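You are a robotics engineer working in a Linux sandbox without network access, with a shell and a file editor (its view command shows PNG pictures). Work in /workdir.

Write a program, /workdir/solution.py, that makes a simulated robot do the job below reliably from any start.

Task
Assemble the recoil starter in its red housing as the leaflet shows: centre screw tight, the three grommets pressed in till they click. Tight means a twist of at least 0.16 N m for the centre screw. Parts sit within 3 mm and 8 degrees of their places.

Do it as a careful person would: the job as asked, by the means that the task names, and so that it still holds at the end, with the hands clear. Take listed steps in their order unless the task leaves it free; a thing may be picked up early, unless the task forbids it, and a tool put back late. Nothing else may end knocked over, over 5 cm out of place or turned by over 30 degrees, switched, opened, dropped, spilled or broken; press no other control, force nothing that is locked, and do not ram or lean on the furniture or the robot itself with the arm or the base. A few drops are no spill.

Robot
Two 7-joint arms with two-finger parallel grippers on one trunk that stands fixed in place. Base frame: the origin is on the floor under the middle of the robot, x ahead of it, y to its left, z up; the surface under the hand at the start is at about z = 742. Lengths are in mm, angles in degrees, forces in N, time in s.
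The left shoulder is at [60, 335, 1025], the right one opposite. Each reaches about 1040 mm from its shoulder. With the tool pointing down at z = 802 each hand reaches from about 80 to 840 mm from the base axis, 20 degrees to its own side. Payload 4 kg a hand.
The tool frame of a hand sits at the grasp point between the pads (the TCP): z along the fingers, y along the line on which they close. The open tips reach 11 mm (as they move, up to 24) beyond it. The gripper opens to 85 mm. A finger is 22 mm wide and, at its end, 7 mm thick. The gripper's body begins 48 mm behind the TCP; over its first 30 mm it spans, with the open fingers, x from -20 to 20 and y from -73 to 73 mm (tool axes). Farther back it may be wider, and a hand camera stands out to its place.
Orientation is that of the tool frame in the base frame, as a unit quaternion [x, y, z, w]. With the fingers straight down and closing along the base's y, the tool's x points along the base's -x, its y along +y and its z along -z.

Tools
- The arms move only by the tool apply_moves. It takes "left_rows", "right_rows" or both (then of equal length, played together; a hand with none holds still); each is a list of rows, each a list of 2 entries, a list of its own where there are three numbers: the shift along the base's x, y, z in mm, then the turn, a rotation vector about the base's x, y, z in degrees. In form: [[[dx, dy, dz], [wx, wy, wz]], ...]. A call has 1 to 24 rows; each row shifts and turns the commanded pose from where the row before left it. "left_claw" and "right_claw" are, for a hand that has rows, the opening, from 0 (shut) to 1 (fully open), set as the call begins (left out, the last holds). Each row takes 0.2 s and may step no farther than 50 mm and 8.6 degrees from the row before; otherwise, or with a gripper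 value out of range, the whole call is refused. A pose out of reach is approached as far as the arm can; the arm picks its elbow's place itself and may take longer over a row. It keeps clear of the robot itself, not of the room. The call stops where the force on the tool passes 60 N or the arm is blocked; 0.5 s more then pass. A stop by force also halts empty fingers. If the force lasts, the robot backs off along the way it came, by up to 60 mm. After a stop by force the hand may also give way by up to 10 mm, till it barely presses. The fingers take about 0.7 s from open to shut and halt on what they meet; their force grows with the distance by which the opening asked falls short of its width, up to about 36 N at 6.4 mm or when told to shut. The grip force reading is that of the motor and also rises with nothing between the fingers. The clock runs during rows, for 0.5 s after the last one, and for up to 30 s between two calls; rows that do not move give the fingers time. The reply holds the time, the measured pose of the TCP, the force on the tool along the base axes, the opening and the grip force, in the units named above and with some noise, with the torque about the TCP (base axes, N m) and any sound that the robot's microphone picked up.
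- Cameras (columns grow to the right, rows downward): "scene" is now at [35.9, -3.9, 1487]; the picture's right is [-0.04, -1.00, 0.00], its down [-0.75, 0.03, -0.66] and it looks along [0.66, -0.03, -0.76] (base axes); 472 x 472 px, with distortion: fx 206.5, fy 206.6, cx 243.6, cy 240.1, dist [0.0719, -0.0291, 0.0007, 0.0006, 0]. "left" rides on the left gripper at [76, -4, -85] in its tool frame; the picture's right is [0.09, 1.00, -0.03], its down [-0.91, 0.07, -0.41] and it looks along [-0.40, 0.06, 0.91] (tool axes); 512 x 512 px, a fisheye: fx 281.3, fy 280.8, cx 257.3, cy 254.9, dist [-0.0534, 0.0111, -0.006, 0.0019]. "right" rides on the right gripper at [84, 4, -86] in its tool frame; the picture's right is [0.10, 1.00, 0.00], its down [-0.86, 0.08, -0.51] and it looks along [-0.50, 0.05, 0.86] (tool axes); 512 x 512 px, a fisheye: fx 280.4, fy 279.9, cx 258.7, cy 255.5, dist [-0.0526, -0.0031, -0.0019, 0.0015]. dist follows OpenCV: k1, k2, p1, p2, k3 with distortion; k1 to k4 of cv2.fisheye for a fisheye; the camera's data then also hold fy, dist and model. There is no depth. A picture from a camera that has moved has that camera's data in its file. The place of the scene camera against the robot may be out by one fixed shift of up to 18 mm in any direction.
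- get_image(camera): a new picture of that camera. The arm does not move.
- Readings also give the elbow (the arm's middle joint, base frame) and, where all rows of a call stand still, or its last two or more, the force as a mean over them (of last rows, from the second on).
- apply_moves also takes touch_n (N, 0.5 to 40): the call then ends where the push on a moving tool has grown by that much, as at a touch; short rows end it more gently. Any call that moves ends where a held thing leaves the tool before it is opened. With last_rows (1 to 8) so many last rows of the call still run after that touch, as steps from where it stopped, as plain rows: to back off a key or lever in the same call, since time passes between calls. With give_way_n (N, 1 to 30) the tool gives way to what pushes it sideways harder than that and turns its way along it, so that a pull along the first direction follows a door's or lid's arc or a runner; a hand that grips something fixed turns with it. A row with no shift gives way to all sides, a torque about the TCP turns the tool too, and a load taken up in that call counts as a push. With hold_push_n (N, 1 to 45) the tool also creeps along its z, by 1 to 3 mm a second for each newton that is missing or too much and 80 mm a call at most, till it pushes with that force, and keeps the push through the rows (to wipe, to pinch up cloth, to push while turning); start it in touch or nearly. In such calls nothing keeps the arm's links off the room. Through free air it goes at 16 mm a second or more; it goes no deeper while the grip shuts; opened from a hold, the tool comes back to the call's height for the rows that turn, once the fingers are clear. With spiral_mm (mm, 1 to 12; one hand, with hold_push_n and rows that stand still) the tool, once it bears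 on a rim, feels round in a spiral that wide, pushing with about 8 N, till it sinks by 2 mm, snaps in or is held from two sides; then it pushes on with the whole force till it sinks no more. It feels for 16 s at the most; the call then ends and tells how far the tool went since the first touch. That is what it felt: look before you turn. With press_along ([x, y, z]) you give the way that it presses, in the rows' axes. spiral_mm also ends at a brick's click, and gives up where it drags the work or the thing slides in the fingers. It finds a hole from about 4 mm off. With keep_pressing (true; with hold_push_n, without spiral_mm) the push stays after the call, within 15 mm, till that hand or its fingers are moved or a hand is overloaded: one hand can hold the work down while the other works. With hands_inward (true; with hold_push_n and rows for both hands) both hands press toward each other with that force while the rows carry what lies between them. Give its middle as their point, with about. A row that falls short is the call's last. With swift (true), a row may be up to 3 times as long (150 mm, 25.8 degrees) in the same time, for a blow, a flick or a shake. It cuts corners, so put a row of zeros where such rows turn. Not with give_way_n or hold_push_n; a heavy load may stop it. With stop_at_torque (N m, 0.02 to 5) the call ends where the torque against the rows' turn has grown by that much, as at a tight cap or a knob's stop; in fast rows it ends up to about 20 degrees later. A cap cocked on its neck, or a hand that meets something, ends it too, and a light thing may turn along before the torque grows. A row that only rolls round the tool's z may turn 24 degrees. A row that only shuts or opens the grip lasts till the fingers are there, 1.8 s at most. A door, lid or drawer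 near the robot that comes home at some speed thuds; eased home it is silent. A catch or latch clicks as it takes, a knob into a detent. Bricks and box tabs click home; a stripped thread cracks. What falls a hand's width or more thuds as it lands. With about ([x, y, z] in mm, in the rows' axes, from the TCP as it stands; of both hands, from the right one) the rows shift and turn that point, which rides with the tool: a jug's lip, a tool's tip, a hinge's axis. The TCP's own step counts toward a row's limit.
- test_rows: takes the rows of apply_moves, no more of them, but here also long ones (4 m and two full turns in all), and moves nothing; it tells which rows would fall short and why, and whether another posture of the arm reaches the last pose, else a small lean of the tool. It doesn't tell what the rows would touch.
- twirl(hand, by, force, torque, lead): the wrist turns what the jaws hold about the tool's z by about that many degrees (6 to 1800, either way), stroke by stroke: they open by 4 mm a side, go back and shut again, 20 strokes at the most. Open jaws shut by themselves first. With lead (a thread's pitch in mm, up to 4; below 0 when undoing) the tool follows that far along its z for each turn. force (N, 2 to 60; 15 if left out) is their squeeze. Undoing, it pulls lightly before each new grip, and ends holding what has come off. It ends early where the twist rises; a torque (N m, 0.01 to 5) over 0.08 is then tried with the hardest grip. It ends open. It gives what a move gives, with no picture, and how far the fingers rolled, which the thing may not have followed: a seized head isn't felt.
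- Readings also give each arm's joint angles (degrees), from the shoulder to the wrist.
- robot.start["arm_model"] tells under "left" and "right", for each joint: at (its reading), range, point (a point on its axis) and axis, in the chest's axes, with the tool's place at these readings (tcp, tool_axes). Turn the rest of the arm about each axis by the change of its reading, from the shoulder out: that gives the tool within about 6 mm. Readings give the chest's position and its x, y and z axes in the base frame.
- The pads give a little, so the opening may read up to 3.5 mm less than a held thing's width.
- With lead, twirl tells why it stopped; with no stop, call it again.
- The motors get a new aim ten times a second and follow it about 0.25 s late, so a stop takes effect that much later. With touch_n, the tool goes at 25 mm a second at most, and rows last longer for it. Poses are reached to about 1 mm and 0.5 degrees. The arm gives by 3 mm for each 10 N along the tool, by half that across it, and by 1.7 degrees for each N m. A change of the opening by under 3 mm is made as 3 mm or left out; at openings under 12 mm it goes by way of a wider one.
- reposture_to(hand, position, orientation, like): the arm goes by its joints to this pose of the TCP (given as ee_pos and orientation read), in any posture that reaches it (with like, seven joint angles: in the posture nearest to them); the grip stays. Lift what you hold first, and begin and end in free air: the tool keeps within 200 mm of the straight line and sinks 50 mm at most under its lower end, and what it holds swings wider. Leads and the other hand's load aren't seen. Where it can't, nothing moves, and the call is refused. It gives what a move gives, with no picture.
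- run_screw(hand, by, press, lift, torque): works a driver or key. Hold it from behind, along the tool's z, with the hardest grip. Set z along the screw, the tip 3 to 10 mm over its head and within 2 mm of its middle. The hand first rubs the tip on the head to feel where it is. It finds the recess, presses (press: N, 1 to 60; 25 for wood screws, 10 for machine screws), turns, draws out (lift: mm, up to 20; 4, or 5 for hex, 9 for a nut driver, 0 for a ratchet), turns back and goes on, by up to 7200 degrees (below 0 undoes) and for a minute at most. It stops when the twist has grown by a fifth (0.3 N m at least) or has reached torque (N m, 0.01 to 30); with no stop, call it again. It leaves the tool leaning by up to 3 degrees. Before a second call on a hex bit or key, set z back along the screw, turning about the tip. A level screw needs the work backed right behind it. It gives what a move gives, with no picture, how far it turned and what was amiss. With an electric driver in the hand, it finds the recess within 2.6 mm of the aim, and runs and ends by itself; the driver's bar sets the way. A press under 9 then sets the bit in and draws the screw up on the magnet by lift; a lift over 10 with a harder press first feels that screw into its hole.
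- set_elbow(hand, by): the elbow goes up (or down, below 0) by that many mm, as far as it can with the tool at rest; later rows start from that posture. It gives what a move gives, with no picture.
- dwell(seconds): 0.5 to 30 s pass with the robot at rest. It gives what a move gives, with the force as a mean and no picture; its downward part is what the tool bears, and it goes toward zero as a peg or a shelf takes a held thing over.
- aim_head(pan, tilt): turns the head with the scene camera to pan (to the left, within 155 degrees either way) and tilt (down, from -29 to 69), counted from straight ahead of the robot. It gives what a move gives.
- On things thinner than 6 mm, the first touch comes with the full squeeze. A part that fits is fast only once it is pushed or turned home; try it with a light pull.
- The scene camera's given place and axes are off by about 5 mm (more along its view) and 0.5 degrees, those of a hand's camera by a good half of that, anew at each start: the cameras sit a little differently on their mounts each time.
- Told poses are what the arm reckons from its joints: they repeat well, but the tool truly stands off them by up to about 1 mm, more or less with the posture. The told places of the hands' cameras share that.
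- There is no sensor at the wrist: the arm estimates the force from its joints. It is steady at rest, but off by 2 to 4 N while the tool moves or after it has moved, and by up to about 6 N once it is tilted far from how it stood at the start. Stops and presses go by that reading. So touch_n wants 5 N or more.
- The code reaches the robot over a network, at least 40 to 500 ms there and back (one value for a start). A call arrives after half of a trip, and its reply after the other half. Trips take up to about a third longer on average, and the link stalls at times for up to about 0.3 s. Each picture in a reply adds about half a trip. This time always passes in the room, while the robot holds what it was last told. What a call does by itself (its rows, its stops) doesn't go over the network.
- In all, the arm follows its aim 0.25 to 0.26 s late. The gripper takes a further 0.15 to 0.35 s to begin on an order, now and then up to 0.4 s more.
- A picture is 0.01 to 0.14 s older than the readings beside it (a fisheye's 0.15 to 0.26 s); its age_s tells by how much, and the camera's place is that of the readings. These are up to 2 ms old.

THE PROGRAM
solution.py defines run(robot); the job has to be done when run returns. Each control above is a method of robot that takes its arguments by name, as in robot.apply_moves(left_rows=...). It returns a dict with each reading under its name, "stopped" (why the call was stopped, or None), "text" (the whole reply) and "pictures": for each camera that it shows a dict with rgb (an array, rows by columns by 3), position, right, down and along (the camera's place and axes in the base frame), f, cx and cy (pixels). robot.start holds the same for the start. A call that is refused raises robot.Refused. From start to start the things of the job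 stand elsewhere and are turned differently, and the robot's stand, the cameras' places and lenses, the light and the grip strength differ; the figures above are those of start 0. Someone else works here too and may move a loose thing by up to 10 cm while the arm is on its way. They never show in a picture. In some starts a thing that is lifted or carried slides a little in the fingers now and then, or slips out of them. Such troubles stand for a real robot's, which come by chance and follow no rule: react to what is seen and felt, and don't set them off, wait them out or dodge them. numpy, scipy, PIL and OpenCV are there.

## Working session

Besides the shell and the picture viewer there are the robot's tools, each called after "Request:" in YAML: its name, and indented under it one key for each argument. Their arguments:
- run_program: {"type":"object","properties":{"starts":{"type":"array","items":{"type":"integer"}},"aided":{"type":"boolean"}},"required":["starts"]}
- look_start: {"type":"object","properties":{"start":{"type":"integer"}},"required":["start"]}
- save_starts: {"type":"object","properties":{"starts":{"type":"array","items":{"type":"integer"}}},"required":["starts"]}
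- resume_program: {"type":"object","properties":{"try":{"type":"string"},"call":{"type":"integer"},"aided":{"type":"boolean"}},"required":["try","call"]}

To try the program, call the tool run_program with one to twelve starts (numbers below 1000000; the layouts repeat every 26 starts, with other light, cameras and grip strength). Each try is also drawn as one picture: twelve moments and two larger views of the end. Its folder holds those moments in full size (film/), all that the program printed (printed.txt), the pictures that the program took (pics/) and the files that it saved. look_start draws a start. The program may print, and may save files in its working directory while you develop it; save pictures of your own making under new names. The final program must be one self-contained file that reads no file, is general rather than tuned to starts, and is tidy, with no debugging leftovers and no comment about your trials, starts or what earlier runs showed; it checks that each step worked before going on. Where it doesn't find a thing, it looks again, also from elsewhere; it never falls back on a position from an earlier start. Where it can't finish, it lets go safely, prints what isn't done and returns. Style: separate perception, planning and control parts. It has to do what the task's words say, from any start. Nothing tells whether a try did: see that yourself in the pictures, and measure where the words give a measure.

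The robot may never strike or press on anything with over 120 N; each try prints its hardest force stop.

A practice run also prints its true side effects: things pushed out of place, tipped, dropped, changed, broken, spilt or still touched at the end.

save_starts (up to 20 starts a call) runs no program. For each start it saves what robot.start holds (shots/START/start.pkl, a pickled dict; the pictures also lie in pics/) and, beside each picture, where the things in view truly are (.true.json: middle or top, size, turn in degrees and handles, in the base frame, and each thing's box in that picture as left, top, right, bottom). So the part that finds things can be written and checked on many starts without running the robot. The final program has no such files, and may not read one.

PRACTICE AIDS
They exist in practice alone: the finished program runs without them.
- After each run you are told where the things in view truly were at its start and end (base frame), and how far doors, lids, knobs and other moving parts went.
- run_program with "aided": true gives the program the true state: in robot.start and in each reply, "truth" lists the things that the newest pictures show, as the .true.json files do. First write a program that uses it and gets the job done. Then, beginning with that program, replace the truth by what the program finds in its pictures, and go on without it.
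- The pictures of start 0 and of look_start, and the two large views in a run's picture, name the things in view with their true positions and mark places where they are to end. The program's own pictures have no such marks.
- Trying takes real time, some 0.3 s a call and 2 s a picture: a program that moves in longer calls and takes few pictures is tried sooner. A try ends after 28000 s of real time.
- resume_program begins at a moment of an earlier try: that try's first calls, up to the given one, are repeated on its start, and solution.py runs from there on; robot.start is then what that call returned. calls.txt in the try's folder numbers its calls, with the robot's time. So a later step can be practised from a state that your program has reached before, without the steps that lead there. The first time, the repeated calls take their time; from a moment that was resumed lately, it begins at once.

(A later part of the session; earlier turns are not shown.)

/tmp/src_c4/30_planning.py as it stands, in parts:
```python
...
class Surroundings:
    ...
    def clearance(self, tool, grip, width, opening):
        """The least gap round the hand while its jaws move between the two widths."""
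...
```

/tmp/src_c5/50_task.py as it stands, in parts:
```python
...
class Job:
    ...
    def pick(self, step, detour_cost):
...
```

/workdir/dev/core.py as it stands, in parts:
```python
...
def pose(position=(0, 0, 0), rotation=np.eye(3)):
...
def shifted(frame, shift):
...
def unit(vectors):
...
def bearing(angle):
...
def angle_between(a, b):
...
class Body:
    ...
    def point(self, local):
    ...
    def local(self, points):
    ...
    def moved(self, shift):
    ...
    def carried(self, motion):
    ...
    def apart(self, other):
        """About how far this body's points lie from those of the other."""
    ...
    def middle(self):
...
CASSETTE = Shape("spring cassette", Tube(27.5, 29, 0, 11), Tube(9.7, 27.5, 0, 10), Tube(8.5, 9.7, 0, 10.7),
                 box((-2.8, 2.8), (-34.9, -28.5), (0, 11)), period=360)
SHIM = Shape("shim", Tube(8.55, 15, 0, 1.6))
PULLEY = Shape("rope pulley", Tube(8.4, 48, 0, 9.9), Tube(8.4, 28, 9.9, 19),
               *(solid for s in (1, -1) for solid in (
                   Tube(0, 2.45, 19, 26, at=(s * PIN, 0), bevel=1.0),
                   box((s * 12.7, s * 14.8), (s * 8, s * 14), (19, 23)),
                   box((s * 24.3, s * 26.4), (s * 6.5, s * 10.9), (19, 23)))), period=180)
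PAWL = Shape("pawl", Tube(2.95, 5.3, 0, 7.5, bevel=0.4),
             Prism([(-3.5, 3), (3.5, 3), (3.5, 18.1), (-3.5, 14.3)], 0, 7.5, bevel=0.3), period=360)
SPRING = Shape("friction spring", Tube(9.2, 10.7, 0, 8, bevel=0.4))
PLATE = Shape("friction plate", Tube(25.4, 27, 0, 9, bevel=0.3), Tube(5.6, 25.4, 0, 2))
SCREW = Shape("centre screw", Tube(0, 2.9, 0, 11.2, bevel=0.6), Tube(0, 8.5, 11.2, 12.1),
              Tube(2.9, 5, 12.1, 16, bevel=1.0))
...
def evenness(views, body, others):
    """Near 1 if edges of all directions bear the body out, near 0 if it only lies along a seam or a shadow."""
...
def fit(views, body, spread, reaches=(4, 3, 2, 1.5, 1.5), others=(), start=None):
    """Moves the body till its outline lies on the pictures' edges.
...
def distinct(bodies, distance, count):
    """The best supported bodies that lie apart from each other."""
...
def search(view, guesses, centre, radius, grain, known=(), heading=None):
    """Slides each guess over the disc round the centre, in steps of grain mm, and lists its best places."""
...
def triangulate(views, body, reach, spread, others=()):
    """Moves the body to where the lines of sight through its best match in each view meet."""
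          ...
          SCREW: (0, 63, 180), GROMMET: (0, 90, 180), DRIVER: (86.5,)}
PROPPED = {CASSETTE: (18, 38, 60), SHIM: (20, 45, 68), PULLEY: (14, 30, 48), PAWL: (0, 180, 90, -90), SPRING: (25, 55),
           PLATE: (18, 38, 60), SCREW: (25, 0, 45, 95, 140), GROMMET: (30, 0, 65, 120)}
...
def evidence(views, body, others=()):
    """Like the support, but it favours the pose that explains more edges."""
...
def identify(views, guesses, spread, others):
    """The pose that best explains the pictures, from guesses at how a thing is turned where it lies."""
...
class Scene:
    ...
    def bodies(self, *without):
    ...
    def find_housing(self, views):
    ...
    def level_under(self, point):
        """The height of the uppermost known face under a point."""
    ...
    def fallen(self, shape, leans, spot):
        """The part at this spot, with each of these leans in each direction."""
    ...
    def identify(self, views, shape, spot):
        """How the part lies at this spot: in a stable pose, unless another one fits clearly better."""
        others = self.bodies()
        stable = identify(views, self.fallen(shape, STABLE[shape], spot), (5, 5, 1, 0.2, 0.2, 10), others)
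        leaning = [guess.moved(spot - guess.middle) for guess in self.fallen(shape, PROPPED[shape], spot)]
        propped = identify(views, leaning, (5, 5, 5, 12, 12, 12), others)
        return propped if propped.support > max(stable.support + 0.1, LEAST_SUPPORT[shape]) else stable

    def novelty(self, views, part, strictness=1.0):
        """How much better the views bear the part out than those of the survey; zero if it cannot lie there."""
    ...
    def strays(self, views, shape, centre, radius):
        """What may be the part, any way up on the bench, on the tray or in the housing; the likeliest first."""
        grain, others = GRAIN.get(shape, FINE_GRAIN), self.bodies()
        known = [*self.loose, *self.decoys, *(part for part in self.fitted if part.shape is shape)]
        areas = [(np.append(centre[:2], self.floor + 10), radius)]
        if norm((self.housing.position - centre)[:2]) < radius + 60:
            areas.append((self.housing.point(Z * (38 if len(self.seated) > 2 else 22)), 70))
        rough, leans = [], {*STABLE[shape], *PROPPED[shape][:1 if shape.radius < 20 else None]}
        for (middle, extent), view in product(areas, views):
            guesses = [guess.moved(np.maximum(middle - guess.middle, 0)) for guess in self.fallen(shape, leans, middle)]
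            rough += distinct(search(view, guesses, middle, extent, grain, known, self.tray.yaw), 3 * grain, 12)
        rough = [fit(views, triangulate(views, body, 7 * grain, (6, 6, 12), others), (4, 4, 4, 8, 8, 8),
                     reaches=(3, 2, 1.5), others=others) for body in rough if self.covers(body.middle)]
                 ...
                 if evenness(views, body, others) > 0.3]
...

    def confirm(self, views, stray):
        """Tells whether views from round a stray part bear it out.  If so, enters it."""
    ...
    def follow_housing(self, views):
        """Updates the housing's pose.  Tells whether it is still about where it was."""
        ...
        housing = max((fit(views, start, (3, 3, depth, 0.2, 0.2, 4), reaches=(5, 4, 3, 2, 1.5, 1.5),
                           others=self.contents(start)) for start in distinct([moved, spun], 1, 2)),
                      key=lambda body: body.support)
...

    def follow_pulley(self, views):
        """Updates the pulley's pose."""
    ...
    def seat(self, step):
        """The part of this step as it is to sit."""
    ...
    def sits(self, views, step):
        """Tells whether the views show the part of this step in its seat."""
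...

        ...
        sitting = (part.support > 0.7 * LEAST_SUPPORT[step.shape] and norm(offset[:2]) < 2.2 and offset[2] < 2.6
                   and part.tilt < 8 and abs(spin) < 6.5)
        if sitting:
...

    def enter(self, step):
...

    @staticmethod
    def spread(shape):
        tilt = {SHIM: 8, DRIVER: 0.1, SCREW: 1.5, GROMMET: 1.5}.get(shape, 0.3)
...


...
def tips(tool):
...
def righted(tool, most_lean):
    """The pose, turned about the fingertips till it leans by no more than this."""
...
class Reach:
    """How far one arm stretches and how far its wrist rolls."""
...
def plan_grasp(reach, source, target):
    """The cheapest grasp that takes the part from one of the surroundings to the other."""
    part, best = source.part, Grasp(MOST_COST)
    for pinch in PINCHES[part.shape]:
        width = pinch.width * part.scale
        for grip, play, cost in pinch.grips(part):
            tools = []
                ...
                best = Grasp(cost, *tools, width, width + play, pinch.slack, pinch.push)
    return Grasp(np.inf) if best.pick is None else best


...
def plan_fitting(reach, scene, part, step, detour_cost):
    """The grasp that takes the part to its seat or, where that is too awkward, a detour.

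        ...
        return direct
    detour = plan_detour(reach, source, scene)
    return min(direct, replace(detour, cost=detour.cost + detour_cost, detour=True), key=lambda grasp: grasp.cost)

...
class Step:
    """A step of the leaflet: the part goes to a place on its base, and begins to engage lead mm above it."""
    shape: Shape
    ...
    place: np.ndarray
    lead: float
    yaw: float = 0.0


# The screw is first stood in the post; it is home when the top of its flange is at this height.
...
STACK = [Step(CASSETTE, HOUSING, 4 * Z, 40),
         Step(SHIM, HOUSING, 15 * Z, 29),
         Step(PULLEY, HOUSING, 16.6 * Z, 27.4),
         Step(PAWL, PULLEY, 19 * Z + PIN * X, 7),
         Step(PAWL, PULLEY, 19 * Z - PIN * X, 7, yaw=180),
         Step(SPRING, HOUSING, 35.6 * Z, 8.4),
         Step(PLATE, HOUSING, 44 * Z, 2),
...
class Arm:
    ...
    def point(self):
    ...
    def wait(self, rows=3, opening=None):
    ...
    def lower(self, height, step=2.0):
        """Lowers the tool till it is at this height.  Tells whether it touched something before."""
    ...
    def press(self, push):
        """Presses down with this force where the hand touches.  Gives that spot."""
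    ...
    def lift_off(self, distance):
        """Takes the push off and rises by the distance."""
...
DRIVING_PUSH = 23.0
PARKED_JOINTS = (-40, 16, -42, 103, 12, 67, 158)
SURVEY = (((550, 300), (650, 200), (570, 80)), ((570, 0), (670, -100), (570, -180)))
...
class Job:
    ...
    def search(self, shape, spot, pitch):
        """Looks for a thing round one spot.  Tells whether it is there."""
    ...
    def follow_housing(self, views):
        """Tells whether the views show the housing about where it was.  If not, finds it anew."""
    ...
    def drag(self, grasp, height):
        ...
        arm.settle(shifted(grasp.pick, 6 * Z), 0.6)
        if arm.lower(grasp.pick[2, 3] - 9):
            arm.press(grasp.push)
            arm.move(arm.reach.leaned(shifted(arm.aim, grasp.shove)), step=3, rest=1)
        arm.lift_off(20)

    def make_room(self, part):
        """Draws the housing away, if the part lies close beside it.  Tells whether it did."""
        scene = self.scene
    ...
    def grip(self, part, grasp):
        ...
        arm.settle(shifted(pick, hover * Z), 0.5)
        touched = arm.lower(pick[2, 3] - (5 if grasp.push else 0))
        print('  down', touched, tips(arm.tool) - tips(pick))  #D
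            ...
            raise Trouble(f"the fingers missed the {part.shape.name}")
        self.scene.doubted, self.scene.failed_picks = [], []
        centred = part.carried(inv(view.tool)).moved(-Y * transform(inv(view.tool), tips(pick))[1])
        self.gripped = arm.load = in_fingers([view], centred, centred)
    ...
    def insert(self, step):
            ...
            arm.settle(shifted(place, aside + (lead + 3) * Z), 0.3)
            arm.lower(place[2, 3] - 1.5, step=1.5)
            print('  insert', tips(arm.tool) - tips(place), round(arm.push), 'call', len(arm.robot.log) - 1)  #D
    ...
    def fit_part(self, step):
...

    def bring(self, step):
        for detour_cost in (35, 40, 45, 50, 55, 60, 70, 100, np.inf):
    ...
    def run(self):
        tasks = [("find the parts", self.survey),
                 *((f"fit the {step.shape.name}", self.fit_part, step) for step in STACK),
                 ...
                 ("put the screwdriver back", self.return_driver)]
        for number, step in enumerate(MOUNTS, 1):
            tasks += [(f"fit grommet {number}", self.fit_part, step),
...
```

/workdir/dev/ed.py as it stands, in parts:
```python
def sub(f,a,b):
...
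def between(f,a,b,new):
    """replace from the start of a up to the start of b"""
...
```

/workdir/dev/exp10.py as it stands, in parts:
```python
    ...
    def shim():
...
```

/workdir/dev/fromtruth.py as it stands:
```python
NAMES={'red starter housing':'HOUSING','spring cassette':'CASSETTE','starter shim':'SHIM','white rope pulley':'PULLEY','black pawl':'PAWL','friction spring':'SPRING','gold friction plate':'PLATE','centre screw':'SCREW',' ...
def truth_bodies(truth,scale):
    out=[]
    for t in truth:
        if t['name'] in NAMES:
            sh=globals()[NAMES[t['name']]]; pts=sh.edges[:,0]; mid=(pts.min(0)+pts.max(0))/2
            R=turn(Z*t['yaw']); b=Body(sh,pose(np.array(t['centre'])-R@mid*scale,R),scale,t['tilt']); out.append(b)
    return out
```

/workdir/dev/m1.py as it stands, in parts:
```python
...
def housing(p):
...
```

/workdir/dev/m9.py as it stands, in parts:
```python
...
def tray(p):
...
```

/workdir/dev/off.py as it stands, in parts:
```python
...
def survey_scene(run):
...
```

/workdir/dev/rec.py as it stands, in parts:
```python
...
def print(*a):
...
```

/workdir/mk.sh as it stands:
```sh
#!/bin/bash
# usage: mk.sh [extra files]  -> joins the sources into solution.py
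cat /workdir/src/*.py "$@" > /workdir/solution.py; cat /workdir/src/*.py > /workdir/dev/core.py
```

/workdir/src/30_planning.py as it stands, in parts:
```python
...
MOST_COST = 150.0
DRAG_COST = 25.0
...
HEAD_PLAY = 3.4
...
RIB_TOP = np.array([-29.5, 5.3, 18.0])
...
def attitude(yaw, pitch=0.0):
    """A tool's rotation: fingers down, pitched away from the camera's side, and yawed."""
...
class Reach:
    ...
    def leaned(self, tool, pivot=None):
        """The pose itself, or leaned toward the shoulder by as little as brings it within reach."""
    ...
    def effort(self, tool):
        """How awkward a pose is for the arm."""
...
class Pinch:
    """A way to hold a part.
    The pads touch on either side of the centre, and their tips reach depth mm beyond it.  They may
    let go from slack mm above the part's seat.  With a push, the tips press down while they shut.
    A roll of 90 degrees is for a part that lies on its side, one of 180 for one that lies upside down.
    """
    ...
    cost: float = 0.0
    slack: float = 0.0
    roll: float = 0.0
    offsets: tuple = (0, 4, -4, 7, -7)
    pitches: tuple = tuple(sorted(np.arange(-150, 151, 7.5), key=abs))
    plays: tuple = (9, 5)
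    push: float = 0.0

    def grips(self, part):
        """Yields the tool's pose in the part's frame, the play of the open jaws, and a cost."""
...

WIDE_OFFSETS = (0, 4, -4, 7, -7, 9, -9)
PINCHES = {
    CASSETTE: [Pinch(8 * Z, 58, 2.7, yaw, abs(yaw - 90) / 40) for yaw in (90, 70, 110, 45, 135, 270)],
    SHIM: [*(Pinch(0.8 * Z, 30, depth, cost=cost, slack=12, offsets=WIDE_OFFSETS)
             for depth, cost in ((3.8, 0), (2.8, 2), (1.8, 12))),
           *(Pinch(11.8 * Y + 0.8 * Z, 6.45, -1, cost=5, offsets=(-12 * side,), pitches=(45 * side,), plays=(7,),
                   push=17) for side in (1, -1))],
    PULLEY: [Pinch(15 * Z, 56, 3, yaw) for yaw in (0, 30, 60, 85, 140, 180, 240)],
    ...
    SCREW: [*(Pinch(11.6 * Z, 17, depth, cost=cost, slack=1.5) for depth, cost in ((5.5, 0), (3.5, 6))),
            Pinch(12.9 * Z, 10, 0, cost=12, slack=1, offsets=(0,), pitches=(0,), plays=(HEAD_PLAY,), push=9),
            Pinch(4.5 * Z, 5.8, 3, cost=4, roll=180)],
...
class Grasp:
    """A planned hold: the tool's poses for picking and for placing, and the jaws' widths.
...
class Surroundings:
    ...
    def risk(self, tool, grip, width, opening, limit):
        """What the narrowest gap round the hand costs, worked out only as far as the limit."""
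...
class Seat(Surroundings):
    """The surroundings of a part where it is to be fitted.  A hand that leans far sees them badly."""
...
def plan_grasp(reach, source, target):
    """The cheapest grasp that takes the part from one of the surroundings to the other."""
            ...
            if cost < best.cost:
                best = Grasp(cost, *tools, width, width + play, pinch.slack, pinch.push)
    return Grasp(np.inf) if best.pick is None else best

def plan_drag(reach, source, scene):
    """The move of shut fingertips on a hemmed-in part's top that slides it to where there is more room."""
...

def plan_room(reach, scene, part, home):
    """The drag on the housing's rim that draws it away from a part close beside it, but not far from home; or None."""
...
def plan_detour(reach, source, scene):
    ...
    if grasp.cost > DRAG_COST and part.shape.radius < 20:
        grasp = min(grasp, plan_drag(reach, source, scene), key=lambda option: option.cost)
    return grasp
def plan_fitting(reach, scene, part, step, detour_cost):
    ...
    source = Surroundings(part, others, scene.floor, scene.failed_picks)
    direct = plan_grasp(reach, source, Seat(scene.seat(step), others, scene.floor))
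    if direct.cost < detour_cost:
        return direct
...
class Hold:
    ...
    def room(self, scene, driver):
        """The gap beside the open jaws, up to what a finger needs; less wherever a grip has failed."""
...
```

View /tmp/a.png

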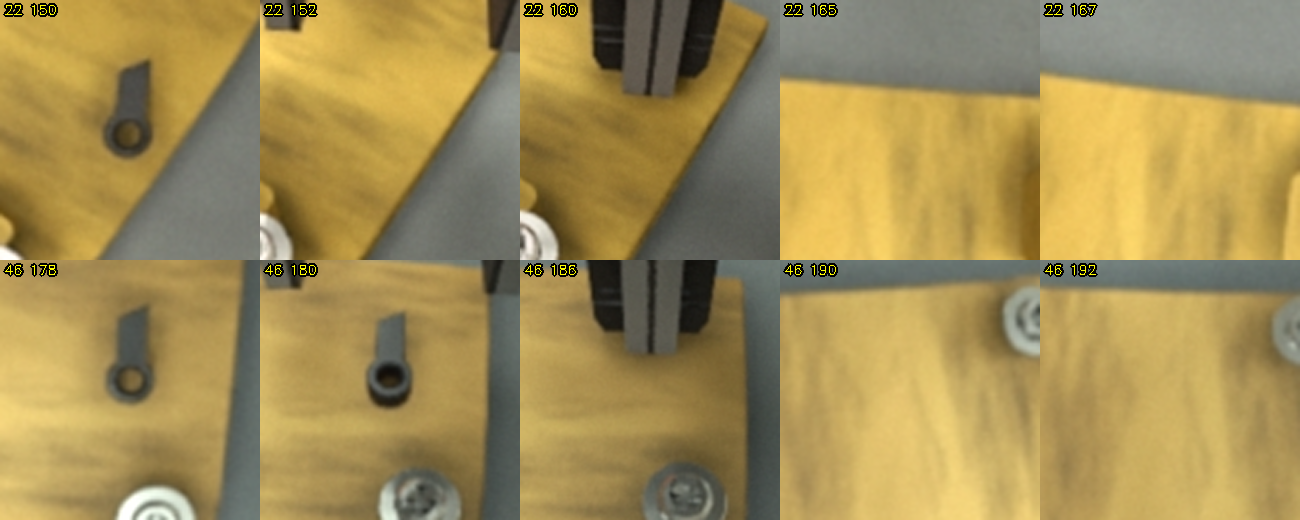

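```bash
cd /workdir && cp -r src /tmp/src_c9 && cat > /tmp/e1.py <<'EOF'
from ed import *
# planning
sub('30','''    let go from slack mm above the part's seat.  With a push, the tips press down while they shut.
''','''    let go from slack mm above the part's seat.  They go sink mm deeper unless they touch something first,
    and with a push they press down while they shut.
''')
sub('30','''    plays: tuple = (9, 5)
    push: float = 0.0
''','''    plays: tuple = (9, 5)
    sink: float = 0.0
    push: float = 0.0
''')
sub('30','''WIDE_OFFSETS = (0, 4, -4, 7, -7, 9, -9)
''','')
sub('30','''    SHIM: [*(Pinch(0.8 * Z, 30, depth, cost=cost, slack=12, offsets=WIDE_OFFSETS)
             for depth, cost in ((3.8, 0), (2.8, 2), (1.8, 12))),
''','''    SHIM: [*(Pinch(0.8 * Z, 30, depth, cost=cost, slack=12, sink=3) for depth, cost in ((3.8, 0), (2.8, 2), (1.8, 6))),
''')
sub('30','''                   push=17) for side''','''                   sink=5, push=17) for side''')
sub('30','''            Pinch(12.9 * Z, 10, 0, cost=12, slack=1, offsets=(0,), pitches=(0,), plays=(HEAD_PLAY,), push=9),''',
'''            Pinch(12.9 * Z, 10, 0, cost=12, slack=1, offsets=(0,), pitches=(0,), plays=(HEAD_PLAY,), sink=5, push=9),''')
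sub('30','''    slack: float = 0.0
    push: float = 0.0
    detour''','''    slack: float = 0.0
    sink: float = 0.0
    push: float = 0.0
    detour''')
sub('30','pinch.slack, pinch.push)','pinch.slack, pinch.sink, pinch.push)')
between('30','def plan_drag(','def plan_room(','''def plan_drag(reach, source, scene, top, shove):
    """The move of shut fingertips, at about this point of a part's top, that slides the part by the shove."""
    best = Grasp(np.inf)
    for yaw, offset in product(range(0, 360, 15), (0, 2.5, 5)):
        tool = reach.leaned(pose(top + offset * unit(shove) + 24 * Z, attitude(scene.tray.yaw + yaw)))
        grip = inv(source.part.frame) @ tool
        cost = DRAG_COST + offset + reach.effort(tool) + max(
            source.risk(shifted(tool, share * shove), grip, 0, 0, best.cost) for share in (0, 1))
        if cost < min(best.cost, MOST_COST):
            best = Grasp(cost, tool, push=8, shove=shove)
    return best


def plan_clearing(reach, source, scene):
    """The drag that slides a hemmed-in part to where there is more room."""
    cloud = source.part.cloud
    centre = cloud.mean(0)
    halo = centre + np.concatenate([radius * bearing(np.arange(0, 360, 15)) for radius in (8, 14, 20, 26)])
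    feet = cloud * (1, 1, 0) + (cloud[:, 2].min() - 3) * Z

    def buried(points):
        return np.mean(clearance(source.others, points) < 0) if source.others else 0

    def crowding(shove):
        way = np.concatenate([cloud + share * shove + 2 * Z for share in (0.3, 0.6, 1)])
        overhang = max(0, buried(feet) - buried(feet + 1.2 * shove))
        return buried(halo + shove) + 10 * (buried(way) + overhang) + norm(shove) / 1500

    shove = min((length * bearing(scene.tray.yaw + angle)
                 for length, angle in product((12, 20, 30), range(0, 360, 15))), key=crowding)
    if crowding(shove) < buried(halo) - 0.01:
        return plan_drag(reach, source, scene, np.append(centre[:2], cloud[:, 2].max() + 1.5), shove)
    return Grasp(np.inf)


def easing(shim, tray):
    """The shove that draws a shim back if it leans so far over the rib's side that the fingers have no room."""
    along, across, height = tray.local(shim.middle) - RIB_TOP
    sideways = abs(unit(shim.axis * (1, 1, 0)) @ tray.frame[:3, 1]) > 0.75
    if 15 < shim.tilt < 45 and sideways and abs(along) < 24 and abs(across) < 8 and abs(height) < 5:
        return tray.frame[:3, :3] @ (np.clip(along, -12, 12) - along, np.sign(across) * 13 - across, 0)
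    return None


''')
sub('30','plan_drag(reach, source, scene), key','plan_clearing(reach, source, scene), key')
sub('30','''    direct = plan_grasp(reach, source, Seat(scene.seat(step), others, scene.floor))
''','''    shove = easing(part, scene.tray) if part.shape is SHIM and detour_cost < 50 else None
    if shove is not None:
        top = scene.tray.point(scene.tray.local(part.middle) * X + RIB_TOP * (0, 1, 0))
        top[2] = part.cloud[:, 2].max() + 1.5
        return replace(plan_drag(reach, source, scene, top, shove), detour=True)
    direct = plan_grasp(reach, source, Seat(scene.seat(step), others, scene.floor))
''')
EOF
./py /tmp/e1.py; sed -n '/^def plan_room/,/^def plan_detour/p' src/30_planning.py; cat dev/ed.py; cat dev/dbg.py dev/util.py | head -70; cat dev/off.py | head -60
```

```text
def plan_room(reach, scene, part, home):
    """The drag on the housing's rim that draws it away from a part close beside it, but not far from home; or None."""
    def gap(shove, others):
        return clearance(others, housing.cloud + shove).min()

    def merit(shove):
        return min(gap(shove, [part]), 28) + 3 * min(gap(shove, [scene.tray, *scene.loose]), 15) - max(0, shove[0]) / 2

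    housing, away = scene.housing, azimuth(scene.housing.position - part.middle)
    shoves = [length * bearing(away + angle) for length, angle in product((0, 16, 24, 32), range(-60, 61, 15))]
    shove = max((shove for shove in shoves if not shove.any() or norm(housing.position + shove - home) < 45), key=merit)
    if not shove.any() or gap(0, [part]) > 18 or norm(housing.local(part.middle)[:2]) < 55:
        return None
    rim = housing.point(28 * Z) + 53.5 * housing.scale * unit(shove)
    tool = min((pose(rim + 24 * Z, attitude(azimuth(shove) + yaw)) for yaw in (90, 270)), key=reach.effort)
    return Grasp(0, reach.leaned(tool), push=14, shove=shove)


def plan_detour(reach, source, scene):
def sub(f,a,b):
    import glob
    f=glob.glob(f'/workdir/src/{f}*')[0]
    s=open(f).read(); assert s.count(a)==1,(f,s.count(a),a); open(f,'w').write(s.replace(a,b))
def between(f,a,b,new):
    """replace from the start of a up to the start of b"""
    import glob
    f=glob.glob(f'/workdir/src/{f}*')[0]
    s=open(f).read(); assert s.count(a)==1,(f,s.count(a),a); i=s.index(a); j=s.index(b,i+1) if b else len(s)
    open(f,'w').write(s[:i]+new+s[j:])

# ---- development wrapper ----
import pickle as _pk, json as _js
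class _Rec:
    def __init__(s,robot): s._r=robot; s.start=robot.start; s.Refused=robot.Refused; s.log=[('start',{},robot.start)]
    def __getattr__(s,n):
        f=getattr(s._r,n)
        def g(**kw):
            r=f(**kw); s.log.append((n,kw,r)); return r
        return g
_run=run
def run(robot):
    rec=_Rec(robot); np.set_printoptions(precision=1,suppress=True,linewidth=200,legacy='1.25')
    try: _run(rec)
    except Exception as e:
        import traceback; open('dbg.txt','a').write(traceback.format_exc()); print('CRASH '+repr(e))
    finally:
        for n,kw,r in rec.log:
            for p in r.get('pictures',{}).values():
                if 'rgb' in p: p['png']=cv2.imencode('.png',p.pop('rgb'))[1]
        _pk.dump(rec.log,open('log.pkl','wb'))

def extra(r): return [l for l in r['text'].split('\n') if not l.startswith(('left_','right_','left j','right j','time','chest','head'))]
def tr(r,*names): return [(t['name'][-7:],t['centre'],t['yaw'],t['tilt']) for t in r.get('truth',[]) if any(n in t['name'] for n in names)]
def final_views(job):
    if job.scene.housing is None: return
    arm=job.use(job.arms[0]); h=job.scene.housing
    for a in (40,220):
        yaw=wrap(h.yaw+a+180-100)+100
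        yaw=np.clip(yaw,-35,235)
        arm.travel(pose(h.position+(0,0,105),attitude(yaw)),job.clear_height,85); arm.look()
import builtins as _b
def print(*a):
    with open('dbg.txt','a') as f: _b.print(*a,file=f)
    if not str(a[0]).startswith(('  ','==')): _b.print(str(a[0])[:110])
import pickle,sys,time,cv2,numpy as np
sys.path.insert(0,'/workdir/dev')
from core import *
np.set_printoptions(precision=2,suppress=True,linewidth=200)
def toolof(r,side): return pose(r[side+'_ee_pos'],Rotation.from_quat(r[side+'_orientation']).as_matrix())
def mkview(p,last,side,corr=np.eye(4)):
    if 'rgb' not in p: p['rgb']=cv2.imdecode(p['png'],1)
    axes=np.array([p['right'],p['down'],p['along']],float).T
    told=pose(p['position'],Rotation.from_matrix(axes).as_matrix()); tool=toolof(last,side)
    v=View(p,tool@corr@inv(tool)@told,tool,last[side+'_width']); v.side=side
    return v
def pkview(f,corr=np.eye(4)):
    d=pickle.load(open(f,'rb')); side,p=list(d['pictures'].items())[0]
    if isinstance(corr,dict): corr=corr[side]
    v=mkview(p,d['last'],side,corr); v.truth=d.get('truth'); return v
COL=[(0,255,0),(255,0,255),(0,255,255),(255,255,0),(0,128,255),(255,128,0)]
def draw(v,bodies,sc=2,others=(),crop=None,label=None,size=None):
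    """crop: (centre point, half px)"""
    im=v.rgb; o=np.zeros(2)
    if crop is not None:
        c=np.round(v.project(np.asarray(crop[0],float))).astype(int); h=crop[1]
        big=np.pad(im,((600,600),(600,600),(0,0))); c=np.clip(c,-100,600)
        im=big[c[1]-h+600:c[1]+h+600,c[0]-h+600:c[0]+h+600]; o=c-h
        if size: sc=size/(2*h)
    im=cv2.resize(im,None,fx=sc,fy=sc,interpolation=cv2.INTER_CUBIC)
    for i,b in enumerate(bodies):
        _,px,n=v.outline(b,[x for x in others if x is not b])
        for p in px:
            q=((p-o+.5)*sc-.5); cv2.circle(im,(int(round(q[0])),int(round(q[1]))),1 if sc>1.9 else 0,COL[i%6],-1)
    im=np.ascontiguousarray(im[::-1,::-1])
    if label: cv2.putText(im,label,(4,14),0,.45,(0,0,0),3); cv2.putText(im,label,(4,14),0,.45,(255,255,0),1)
    return im
def save(name,ims,cols):
    ims=list(ims); cols=min(cols,len(ims))
    while len(ims)%cols: ims.append(ims[0]*0)
    cv2.imwrite(name,np.vstack([np.hstack(ims[i:i+cols]) for i in range(0,len(ims),cols)])[:,:,::-1])
exec(open('/workdir/dev/fromtruth.py').read())
def runviews(run,calib=True):
    log=pickle.load(open(f'/workdir/runs/{run}/log.pkl','rb')); last=log[0][2]; raw=[]
    for i,(n,kw,r) in enumerate(log):
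        if 'left_ee_pos' in r: last=r
        if n=='get_image' and kw['camera']!='scene': raw.append((i,r['pictures'][kw['camera']],last,kw['camera'],r.get('truth')))
    corr={}
    for s in ('left','right'):
        vs=[mkview(*x[1:4]) for x in raw if x[3]==s][:3]
        corr[s]=inv(pad_error(vs)) if vs and calib else np.eye(4)
    V={}
    for i,p,l,s,t in raw:
        V[i]=mkview(p,l,s,corr[s]); V[i].truth=t; V[i].last=l
    return V,log
def plane(v,body,origin,u,w,half,res):
    g=np.arange(-half,half+1e-6,res); A,Bb=np.meshgrid(g,-g)
    P=body.point(np.array(origin)+A[...,None]*np.array(u)+Bb[...,None]*np.array(w))
    im=cv2.remap(v.rgb,v.project(P).astype(np.float32),None,cv2.INTER_CUBIC)
    for a in np.arange(-(half//5)*5,half+.1,5):
        for b in np.arange(-(half//5)*5,half+.1,5): cv2.circle(im,(int(round((a+half)/res)),int(round((b+half)/res))),1+(a==0==b),(0,255,255),-1)
    return im
def survey_scene(run):
    import core,re
    V,log=runviews(run); txt=open(f'/workdir/runs/{run}/dbg.txt').read()
```

```bash
cd /workdir && cat > /tmp/e2.py <<'EOF'
from ed import *
between('30','def easing(','def plan_room(','''def plan_easing(reach, source, scene):
    """The drag that draws a shim back, if it leans so far over the rib's side that the fingers have no room."""
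    shim, tray = source.part, scene.tray
    along, across, height = tray.local(shim.middle) - RIB_TOP
    leaning = 15 < shim.tilt < 45 and abs(unit(shim.axis * (1, 1, 0)) @ tray.frame[:3, 1]) > 0.75
    if not leaning or abs(along) > 24 or abs(across) > 8 or abs(height) > 5:
        return Grasp(np.inf)
    top = np.append(tray.point(RIB_TOP + along * X)[:2], shim.cloud[:, 2].max() + 1.5)
    shove = tray.point(RIB_TOP + (np.clip(along, -12, 12), 13 * np.sign(across), height)) - shim.middle
    return plan_drag(reach, source, scene, top, shove)


''')
between('30','    shove = easing(part','    detour = plan_detour','''    if part.shape is SHIM and detour_cost < 50 and (easing := plan_easing(reach, source, scene)).pick is not None:
        return easing
    direct = plan_grasp(reach, source, Seat(scene.seat(step), others, scene.floor))
    if direct.cost < detour_cost:
        return direct
''')
sub('30','''    return Grasp(np.inf) if best.pick is None else best
''','''    if best.pick is None:
        return Grasp(np.inf)
    nearly_upright = best.sink and angle_between(-Z, best.pick[:3, 2]) < 9
    return replace(best, pick=righted(best.pick, 0.1)) if nearly_upright and part.shape is SHIM else best
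''')
sub('30','''    nearly_upright = best.sink and angle_between(-Z, best.pick[:3, 2]) < 9
    return replace(best, pick=righted(best.pick, 0.1)) if nearly_upright and part.shape is SHIM else best
''','''    if part.shape is SHIM and angle_between(-Z, best.pick[:3, 2]) < 9:
        return replace(best, pick=righted(best.pick, 0.1))
    return best
''')
sub('30','''    """The cheapest grasp that takes the part from one of the surroundings to the other."""
''','''    """The cheapest grasp that takes the part from one of the surroundings to the other.

    For the thin shim, a hand that hardly leans is set upright, so that both fingers get right down.
    """
''')
sub('50','grasp.pick[2, 3] - 9)','grasp.pick[2, 3] - 12)')
sub('50','pick[2, 3] - (5 if grasp.push else 0))','pick[2, 3] - grasp.sink)')
sub('50','''            arm.press(grasp.push)
        arm.wait(6, 0)
''','''            arm.press(grasp.push)
        elif touched and grasp.sink:
            arm.lift_off(0.6)
        print('  shut at', tips(arm.tool) - tips(pick), round(arm.push))  #D
        arm.wait(6, grasp.width - SQUEEZE)
''')
sub('50','''        self.scene.doubted, self.scene.failed_picks = [], []
''','''        arm.wait(1, 0)
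        self.scene.doubted, self.scene.failed_picks = [], []
''')
sub('50','''PARKED_JOINTS =''','''# The jaws first shut by only this much more than a part's width, so that they do not mangle one that they miss.
SQUEEZE = 7.0
PARKED_JOINTS =''')
# housing
sub('25','distinct([moved, spun], 1, 2))','distinct([moved, spun, level], 1, 3))')
# steep shim
sub('25','SHIM: (20, 45, 68)','SHIM: (20, 45, 66, 84)')
sub('25','''PROPPED = {CASSETTE: (18, 38, 60), SHIM: (20, 45, 66, 84), PULLEY: (14, 30, 48), PAWL: (0, 180, 90, -90), SPRING: (25, 55),
           PLATE: (18, 38, 60), SCREW''','''PROPPED = {CASSETTE: (18, 38, 60), SHIM: (20, 45, 66, 84), PULLEY: (14, 30, 48), PAWL: (0, 180, 90, -90),
           SPRING: (25, 55), PLATE: (18, 38, 60), SCREW''')
sub('25','''        leaning = [guess.moved(spot - guess.middle) for guess in self.fallen(shape, PROPPED[shape], spot)]
        propped = identify(views, leaning, (5, 5, 5, 12, 12, 12), others)
''','''        leaning = self.fallen(shape, PROPPED[shape], spot)
        guesses = [*(guess.moved(spot - guess.middle) for guess in leaning),
                   *(guess for guess in leaning if shape is SHIM and guess.middle[2] > spot[2] + 6)]
        propped = identify(views, guesses, (5, 5, 5, 12, 12, 12), others)
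''')
EOF
./py /tmp/e2.py; ./mk.sh; sed -n 60,90p dev/off.py; cat dev/rec.py; cat dev/plan.py
```

```text
    V,log=runviews(run); txt=open(f'/workdir/runs/{run}/dbg.txt').read()
    marks=[(m[0],int(m[1])) for m in re.findall(r'== (.*) (\d+)',txt)]
    k0=max([k for n,k in marks if 'find the' in n],default=0); vs=[V[i] for i in V if i>k0][:9]
    p=getattr(core,'print',print); core.print=lambda *a:None
    sc=Scene(); sc.find_housing(vs[:6]); sc.find_tray(vs[3:6])
    for s in (PULLEY,CASSETTE,PLATE): sc.find_laid_out(vs[:3],s,sc.housing.position+180*Y,330)
    for s in (*[GROMMET]*3,PAWL,PAWL,SHIM,SPRING,SCREW): sc.find_laid_out(vs[6:],s,sc.tray.position,130)
    sc.record,sc.surveyed=vs,list(sc.loose); core.print=p
    return sc,V,log,marks
def cleanviews(run,widths={}):
    import json,glob
    st=pickle.load(open(f'/workdir/shots/{run.split("start")[1]}/start.pkl','rb')); V={}; M={}
    cam=lambda p:pose(p['position'],Rotation.from_matrix(np.array([p['right'],p['down'],p['along']],float).T).as_matrix())
    for s in('left','right'):
        M=inv(toolof(st,s))@cam(st['pictures'][s]); vs=[]
        for f in sorted(glob.glob(f'/workdir/runs/{run}/pics/*_{s}.json'),key=lambda f:int(f.split('/')[-1].split('_')[0]))[1:]:
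            i=int(f.split('/')[-1].split('_')[0]); p=json.load(open(f)); p['rgb']=cv2.imread(f[:-4]+'png')[:,:,::-1].copy()
            v=View(p,cam(p),cam(p)@inv(M),widths.get(i,(55,70,85)[min(len(vs),2)])); v.side=s; vs.append(v); V[i]=v
        c=inv(pad_error(vs[:3]))
        for v in vs: v.camera=v.tool@c@inv(v.tool)@v.camera
    return dict(sorted(V.items())),st
def scene_from(vs):
    import core
    p=getattr(core,'print',print); core.print=lambda *a:None
    sc=Scene(); sc.find_housing(vs[:6]); sc.find_tray(vs[3:6])
    for s in (PULLEY,CASSETTE,PLATE): sc.find_laid_out(vs[:3],s,sc.housing.position+180*Y,330)
    for s in (*[GROMMET]*3,PAWL,PAWL,SHIM,SPRING,SCREW): sc.find_laid_out(vs[6:9],s,sc.tray.position,130)
    sc.record,sc.surveyed=vs[:9],list(sc.loose); core.print=p
    return sc

class Rec(Job):
    """drop-and-recover harness"""
    def truth(s,shape,near):
        ts=next((x for x in ([t for t in r.get('truth',[]) if shape.name in t['name'] and norm(t['centre']-near)<45] for n,_,r in s.robot.log[::-1][:6] if n=='get_image') if x),None)
        return ts and min(ts,key=lambda t:norm(t['centre']-near))
    def approach(s,step,dc):
        part,g=super().approach(step,dc); c=(part.cloud.min(0)+part.cloud.max(0))/2; t=s.truth(step.shape,c)
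        kind='DRAG' if not g.width else 'TOPPLE' if g.shove is not None else 'ASIDE' if g.detour else 'DIRECT'
        print('  #',len(s.robot.log),kind,*s.scene.tray.local(c).round().astype(int),'tilt',round(part.tilt),'true',t and round(t['tilt']),'err',t and (c-t['centre']).round().astype(int),'s',round(float(part.support),2),'cost',round(g.cost),'w',round(g.width),'lean',round(angle_between(-Z,g.pick[:3,2])))
        return part,g
    def insert(s,step): raise StopIteration
    def find(s,shape):
        keep=s.scene.seated; n=max(i for i,k in enumerate(STACK+MOUNTS) if k.shape is shape)
        class L(list):
            def __len__(q): return n if __import__('sys')._getframe(1).f_code.co_name=='find' else list.__len__(q)
        s.scene.seated=L(keep)
        try: return super().find(shape)
        finally: s.scene.seated=keep
    def get(s,step):
        try: s.bring(step)
        except StopIteration: pass
    def cycle(s,step,first):
        arm=s.arm; rng=s.rng
        if not s.failures and not first:
            spot=s.scene.tray.point((rng.uniform(-35,25),rng.uniform(-30,70),rng.uniform(50,80)))
            R=turn(rng.uniform(-1,1,3)*(30,30,0))@attitude(rng.uniform(-40,40)+20*arm.reach.sense)
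            arm.travel(pose(spot,R)@pose(-24*Z),s.clear_height)
            s.last_seen=arm.held.middle; arm.load=None
            arm.move(shifted(arm.aim,20*bearing(rng.uniform(0,360))+10*Z),step=6,rest=3,opening=arm.width+14)
        s.get(step)
    def go(s,robot,plan):
        import copy
        s.robot=robot; s.rng=np.random.default_rng(int(robot.start['left_ee_pos'][0]*10)+SEED); s.survey(); sc=s.scene
        for step,n in plan:
            extra=sc.parts(step.shape)[1:]
            sc.loose=[replace(b,shape=copy.copy(b.shape)) if b in extra else b for b in sc.loose]
            sc.seated=[]
            if step.base is PULLEY: sc.enter(STACK[2])
            for k in range(n+1):
                ok=s.attempt(step.shape.name,s.cycle,step,k==0); print('  # ->',step.shape.name[-5:],ok)
                if not ok: break
            else:
                b=s.arm.held; s.arm.travel(pose(sc.tray.point((-380+40*len(sc.loose)%120,100,45)),attitude(0)),s.clear_height); s.arm.release(50); s.arm.rise(60)
_p=print
def print(*a):
    if str(a[0]).startswith('Trying to'): a=('  # !',a[0].split(': ')[1][4:44])
    _p(*a)
def run(robot): Rec(robot).go(robot,PLAN)
SEED=0
PLAN=[(STACK[3],6),(STACK[7],3),(STACK[1],2)]
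```

```bash
cd /workdir && cat > /tmp/e3.py <<'EOF'
from ed import *
sub('25','''    @staticmethod
    def spread(''','''    def withdraw(self, step):
        seat = self.seat(step).carried(inv(self.housing.frame))
        self.seated = [part for part in self.seated if part.shape is not step.shape or part.apart(seat) > 10]

    @staticmethod
    def spread(''')
sub('25','and abs(spin) < 6.5)','and abs(spin) < (11 if step.shape is PAWL else 6.5))')
sub('50','''    def bring(self, step):''','''    def refit_part(self, step):
        """Fits the part of this step again, if it no longer sits in its place."""
        self.scene.withdraw(step)
        if self.last_seen is None:
            self.last_seen = self.scene.seat(step).position
        self.fit_part(step)

    def bring(self, step):''')
between('50','        tasks = [("find the parts"','        for number, step in','''        tasks = [("find the parts", self.survey)]
        for step in STACK:
            if step.shape is PLATE:
                tasks += [("check a pawl", self.refit_part, earlier) for earlier in STACK if earlier.shape is PAWL]
            tasks.append((f"fit the {step.shape.name}", self.fit_part, step))
        tasks += [("run the screw down", self.run_down), ("tighten the screw", self.tighten),
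                  ("put the screwdriver back", self.return_driver)]
''')
sub('50','''            arm.lower(place[2, 3] - 1.5, step=1.5)''','''            arm.lower(place[2, 3] - step.overrun, step=1.5)''')
sub('30','''    """A step of the leaflet: the part goes to a place on its base, and begins to engage lead mm above it."""''',
'''    """A step of the leaflet: the part goes to a place on its base.

    It begins to engage lead mm above that place, and is lowered till it touches or is overrun mm below it.
    """''')
sub('30','''    lead: float
    yaw: float = 0.0
''','''    lead: float
    yaw: float = 0.0
    overrun: float = 1.5
''')
sub('30','35.6 * Z, 8.4),','35.6 * Z, 8.4, overrun=-1.4),')
EOF
./py /tmp/e3.py; ./mk.sh; grep -h -A9 "== fit the friction spring" runs/05*/dbg.txt runs/04[34]*/dbg.txt | grep insert | tr -s ' ' | tr '\n' ';'; cat > /tmp/t6.py <<'EOF'
from off import *
import core
for run in sys.argv[1:]:
    sc,V,log,marks=survey_scene(run); core.print=lambda *a:None
    k=[k for n,k in marks if 'plate' in n][0]
    vs=[V[i] for i in V if i<=k][-2:]
    for s in STACK[:6]: sc.enter(s)
    if not sc.follow_housing(vs): sc.find_housing(vs)
    sc.follow_pulley(vs); core.print=print
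    for s in STACK[3:5]:
        sc.withdraw(s); n=len(sc.seated); ok=sc.sits(vs,s); print(run,n,ok)
        if not ok:
            st=sc.strays(vs,PAWL,sc.seat(s).position,127); print(len(st), sc.confirm(vs,st[0]))
            for side in ('left','right'):
                g=plan_fitting(Reach(log[0][2],side),sc,sc.loose[-1],s,35); print(side,g.cost,g.detour,g.width,g.shove)
        sc.enter(s)
EOF
./py /tmp/t6.py 053_start24 053_start21 053_start22 053_start25 053_start46 050_start17 050_start18 050_start19 2>&1 | cut -c1-220
```

```text
 insert [1. 0.2 1.2] 8 call 530; insert [0.5 0.7 0.1] 8 call 237; insert [0.4 0.4 1.1] 7 call 221; insert [0.5 0.6 0.2] 7 call 217; insert [0.7 0.5 0.4] 7 call 291;  sits [ 1.02 -0.01 -1.82] 2.4 -4.3 0.7 3.5
053_start24 5 True
  sits [-1.18  7.03 -2.15] 2.9 12.3 0.2 24.8
053_start24 5 False
  stray (581, -102, 751, 0, 0.29, 0.0, 0.01) (686, -106, 753, 0, 0.2, 0.0, 0.02) (533, -96, 751, 90, 0.22, 0.0, 0.02) (654, -38, 780, 90, 0.14, 0.0, 0.3) (656, -49, 753, 180, 0.16, 0.0, 0.01)
Traceback (most recent call last):
  File "/tmp/t6.py", line 13, in <module>
    st=sc.strays(vs,PAWL,sc.seat(s).position,127); print(len(st), sc.confirm(vs,st[0]))
                                                                                ~~^^^
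IndexError: list index out of range
```

```bash
cd /workdir && cat > /tmp/t7.py <<'EOF'
from off import *
import core
run='053_start24'
sc,V,log,marks=survey_scene(run); core.print=lambda *a:None
k=[k for n,k in marks if 'plate' in n][0]
vs=[V[i] for i in V if i<=k][-2:]
for s in STACK[:6]: sc.enter(s)
print(sc.housing.position, sc.follow_housing(vs) or sc.find_housing(vs), sc.housing.position)
sc.follow_pulley(vs); s=STACK[4]; sc.withdraw(s)
pickle.dump(0,open('/tmp/x','wb'))
middle=sc.housing.point(38*Z); print(sc.level_under(middle+5*Z),middle, sc.seat(s).middle)
known=[*sc.loose,*(p for p in sc.fitted if p.shape is PAWL)]
print([(b.shape.name,b.middle.round()) for b in known if norm(b.middle-middle)<120])
guesses=[g.moved(np.maximum(middle-g.middle,0)) for g in sc.fallen(PAWL,{0,180,90,-90},middle)]
for v in vs:
    r=distinct(search(v,guesses,middle,70,.8,known,sc.tray.yaw),2.4,4)
    for b in r:
        f=fit(vs,triangulate(vs,b,5.6,(6,6,12),sc.bodies()),(4,4,4,8,8,8),reaches=(3,2,1.5),others=sc.bodies())
        print(b.middle,round(b.tilt),b.support,'->',f.middle,f.support,evenness(vs,f,sc.bodies()),evidence(vs,f,sc.bodies()))
EOF
./py /tmp/t7.py
```

```text
[667.77   7.39 749.9 ] True [669.82   7.   749.46]
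752.95803444666 [669.78   7.13 784.87] [664.37  24.88 786.38]
[('pawl', array([675., -10., 786.]))]
[721.73 -12.43 784.87] 90 0.8671008348464966 -> [720.6  -12.72 784.92] 0.00017226109879889658 4.102945506988701e-13 -2.0476250021936373
[726.14 -17.59 784.87] 90 0.8265772461891174 -> [724.58 -17.9  784.5 ] 0.069548085 0.0009591049074913594 -1.3110255469022751
[721.06 -10.77 784.87] 90 0.8018531799316406 -> [721.12 -10.8  784.91] 0.009708738 2.852741199771716e-05 -1.93124547124176
[720.33  -9.91 784.87] 90 0.7992719411849976 -> [721.5   -9.65 785.2 ] 0.010508587 5.140576990898458e-06 -1.9324409065144175
[674.58  75.49 784.87] 90 0.5141755938529968 -> [674.62  75.91 784.91] 0.0009395706 0.002621123642578949 -2.020242669873493
[707.9   42.5  784.87] 90 0.43275090932846066 -> [713.32  42.79 767.27] 0.385947 0.05930489806845326 2.1363682209339823
[670.47  72.8  784.87] 90 0.4231875538825989 -> [670.15  71.53 784.9 ] 0.0047711036 0.0007728757319824729 -1.9813569819971408
[704.29 -31.72 784.87] 90 0.4225258257985115 -> [706.35 -28.1  783.62] 0.31991592 0.01909979049975381 1.3777290009726795
```

```bash
cd /workdir && sed -n 157,216p src/20_vision.py; cat >> /tmp/t7.py <<'EOF'
print('--')
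for v in vs:
    r=search(v,guesses,middle,70,.8,known,sc.tray.yaw)
    print([(b.middle.round(),round(b.tilt),round(b.support,2)) for b in distinct([b for b in r if norm(b.middle-(657,24,786))<10],2.4,3)], distinct(r,2.4,12)[-1].support)
for spot in (sc.seat(s).middle, np.array([657,24,786.])):
    p=sc.identify(vs,PAWL,spot); print(p.middle,p.tilt,p.yaw,p.support,sc.novelty(vs,p))
EOF
./py /tmp/t7.py | sed -n '/--/,$p'
```

```text
class Overhead(View):
    """A view redrawn as a plain camera would see it that looks straight down from the same eye.

    The edges of the known things are blanked out, and so are long lines along or across a given heading.
    """

    def __init__(self, view, focal, known, heading=None):
        self.camera, self.masks, half = pose(view.eye, turn(Z * (heading or 0)) @ turn(180 * X)), {}, int(1.4 * focal)
        self.focal, self.centre = np.full(2, focal), np.full(2, half)
        pixels = np.stack(np.meshgrid(*[np.arange(2 * half)] * 2), -1)
        soft = cv2.GaussianBlur(view.rgb, (0, 0), 0.35 * view.focal[0] / focal)
        self.rgb = cv2.remap(soft, view.project(self.on_plane(pixels, 0)).astype(np.float32), None, cv2.INTER_LINEAR)
        blank = np.zeros(self.edge_directions.shape, np.uint8)
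        for body in (*known, *view.held):
            cv2.fillConvexPoly(blank, cv2.convexHull(np.round(self.project(body.cloud)).astype(np.int32) + MARGIN), 1)
        self.edge_directions[cv2.dilate(blank, None, iterations=2) > 0] = 0
        for sign, line in () if heading is None else ((1, (45, 1)), (-1, (1, 45))):
            strength = np.maximum(sign * self.edge_directions.real, 0)
            self.edge_directions -= sign * cv2.morphologyEx(strength, cv2.MORPH_OPEN, np.ones(line))

    def sees(self, points, others=()):
        return self.inside(self.project(points))

    def project(self, points):
        local = (points - self.eye) @ self.camera[:3, :3]
        return local[..., :2] / np.maximum(local[..., 2:], 1) * self.focal + self.centre

    def rays(self, flat):
        return np.concatenate([flat, np.ones_like(flat[..., :1])], -1)


def edge_hits(view, body, others):
    """How surely each visible sample of the body's outline lies on an edge, and the samples' normals."""
    _, pixels, normals = view.outline(body, others)
    if len(pixels) < 8:
        return np.zeros(0), np.zeros((0, 2))
    offset, weight = view.nearest_edges(pixels, normals, 1.5)
    aligned = windows(view.edge_directions, pixels, 0).ravel() * (normals @ (1, -1j)) ** 2
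    return weight * (abs(offset) < 1) * (abs(np.angle(aligned)) < 0.9), normals


def support(views, body, others=()):
    """The share of the body's visible outline that lies on edges, lessened if the colours are wrong."""
    total = count = shown = 0
    for view in views:
        hits, _ = edge_hits(view, body, others)
        if len(hits):
            total += min(1.0, 0.3 + np.mean(view.tinted(body, 0, others))) * hits.sum()
            count += len(hits)
            shown = max(shown, len(hits) / len(body.outline(view.eye)[0]))
    return total / max(count, 1) * min(1, shown / 0.35)


def evenness(views, body, others):
    """Near 1 if edges of all directions bear the body out, near 0 if it only lies along a seam or a shadow."""
    hits, normals = map(np.concatenate, zip(*(edge_hits(view, body, others) for view in views)))
    weights = (normals @ bearing(np.arange(0, 180, 10))[:, :2].T) ** 4
    return (hits @ weights / (weights.sum(0) + 1)).min() * len(hits) / (hits.sum() + 1)


--
[(array([659.,  22., 785.]), 0, np.float64(0.61)), (array([658.,  22., 785.]), 180, np.float64(0.59)), (array([658.,  21., 785.]), 0, np.float64(0.56))] 0.6816689968109131
[(array([659.,  22., 785.]), 0, np.float64(0.21)), (array([658.,  22., 785.]), 180, np.float64(0.17)), (array([659.,  22., 785.]), 180, np.float64(0.16))] 0.37310335189104077
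[658.17  22.39 786.11] 5.406233382417925 95.80946673558398 0.46348858674367266 0.4167398738289264
[658.2   22.17 785.43] 0.05099254656398814 94.56714834742053 0.4403712262605366 0.0
```

```bash
cd /workdir && cat > /tmp/e4.py <<'EOF'
from ed import *
sub('25','''            areas.append((self.housing.point(Z * (38 if len(self.seated) > 2 else 22)), 70))
''','''            areas += [(self.housing.point(Z * (38 if len(self.seated) > 2 else 22)), extent) for extent in (70, 34)]
''')
EOF
./py /tmp/e4.py; ./mk.sh; ./py /tmp/t6.py 053_start24 053_start21 053_start22 053_start25 053_start46 050_start17 050_start18 050_start19 2>&1 | cut -c1-220; cat > /tmp/t8.py <<'EOF'
from off import *
import core
sc,V,log,marks=survey_scene('053_start23'); sc.enter(STACK[0]); sc.loose=[b for b in sc.loose if b.shape not in (SHIM,CASSETTE)]
for a in (98,187):
    vs=[V[i] for i in V if i>a][:3]
    st=sc.strays(vs,SHIM,np.array([612.6,-78.6,749.4]),127)
    if st: print(sc.confirm(vs,st[0])); p=sc.loose.pop()
for dc in (35,60):
    g=plan_fitting(Reach(log[0][2],'right'),sc,p,STACK[1],dc); print(g.cost,g.detour,g.width,g.shove, g.pick)
EOF
./py /tmp/t8.py | cut -c1-250
```

```text
  sits [ 1.02 -0.01 -1.82] 2.4 -4.3 0.7 3.5
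053_start24 5 True
  sits [-1.18  7.03 -2.15] 2.9 12.3 0.2 24.8
053_start24 5 False
  stray (581, -102, 751, 0, 0.29, 0.0, 0.01) (686, -106, 753, 0, 0.2, 0.0, 0.02) (533, -96, 751, 90, 0.22, 0.0, 0.02) (658, 22, 785, 0, 0.44, 0.0, 0.79) (647, 19, 779, 90, 0.23, 0.0, 0.7) (675, -10, 785, 0, 0.68, 0.0, 0.
Traceback (most recent call last):
  File "/tmp/t6.py", line 13, in <module>
    st=sc.strays(vs,PAWL,sc.seat(s).position,127); print(len(st), sc.confirm(vs,st[0]))
                                                                                ~~^^^
IndexError: list index out of range
  stray (620, -73, 757, 83, 0.55, 0.4, 0.93) (725, -203, 734, 0, 0.15, 0.0, 0.04) (600, -194, 736, 0, 0.09, 0.0, 0.02) (545, -85, 749, 0, 0.27, 0.0, 0.58) (536, -179, 737, 66, 0.73, 0.0, 0.07) (706, -166, 735, 56, 0.65, 0.0, 0.82)
  confirm [620.08 -73.05 757.2 ] 83 0.55 0.4 0.93
  see shim [620.43 -73.71 757.11] 83 77 0.55
True
  stray (621, -73, 756, 83, 0.56, 0.41, 0.95) (719, -161, 739, 46, 0.78, 0.0, 0.04) (701, -194, 736, 0, 0.09, 0.0, 0.11) (719, -159, 740, 46, 0.78, 0.0, 0.05) (720, -159, 738, 46, 0.91, 0.0, 0.01) (552, -84, 751, 0, 0.19, 0.0, 0.26)
  confirm [620.56 -73.14 755.72] 83 0.56 0.41 0.93
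  see shim [620.91 -73.8  755.62] 83 84 0.56
True
23.40379147769798 False 28.11112913883484 None [[  0.31  -0.87   0.38 614.06]
 [ -0.4   -0.48  -0.78 -59.1 ]
 [  0.86   0.09  -0.5  769.16]
 [  0.     0.     0.     1.  ]]
23.40379147769798 False 28.11112913883484 None [[  0.31  -0.87   0.38 614.06]
 [ -0.4   -0.48  -0.78 -59.1 ]
 [  0.86   0.09  -0.5  769.16]
 [  0.     0.     0.     1.  ]]
```

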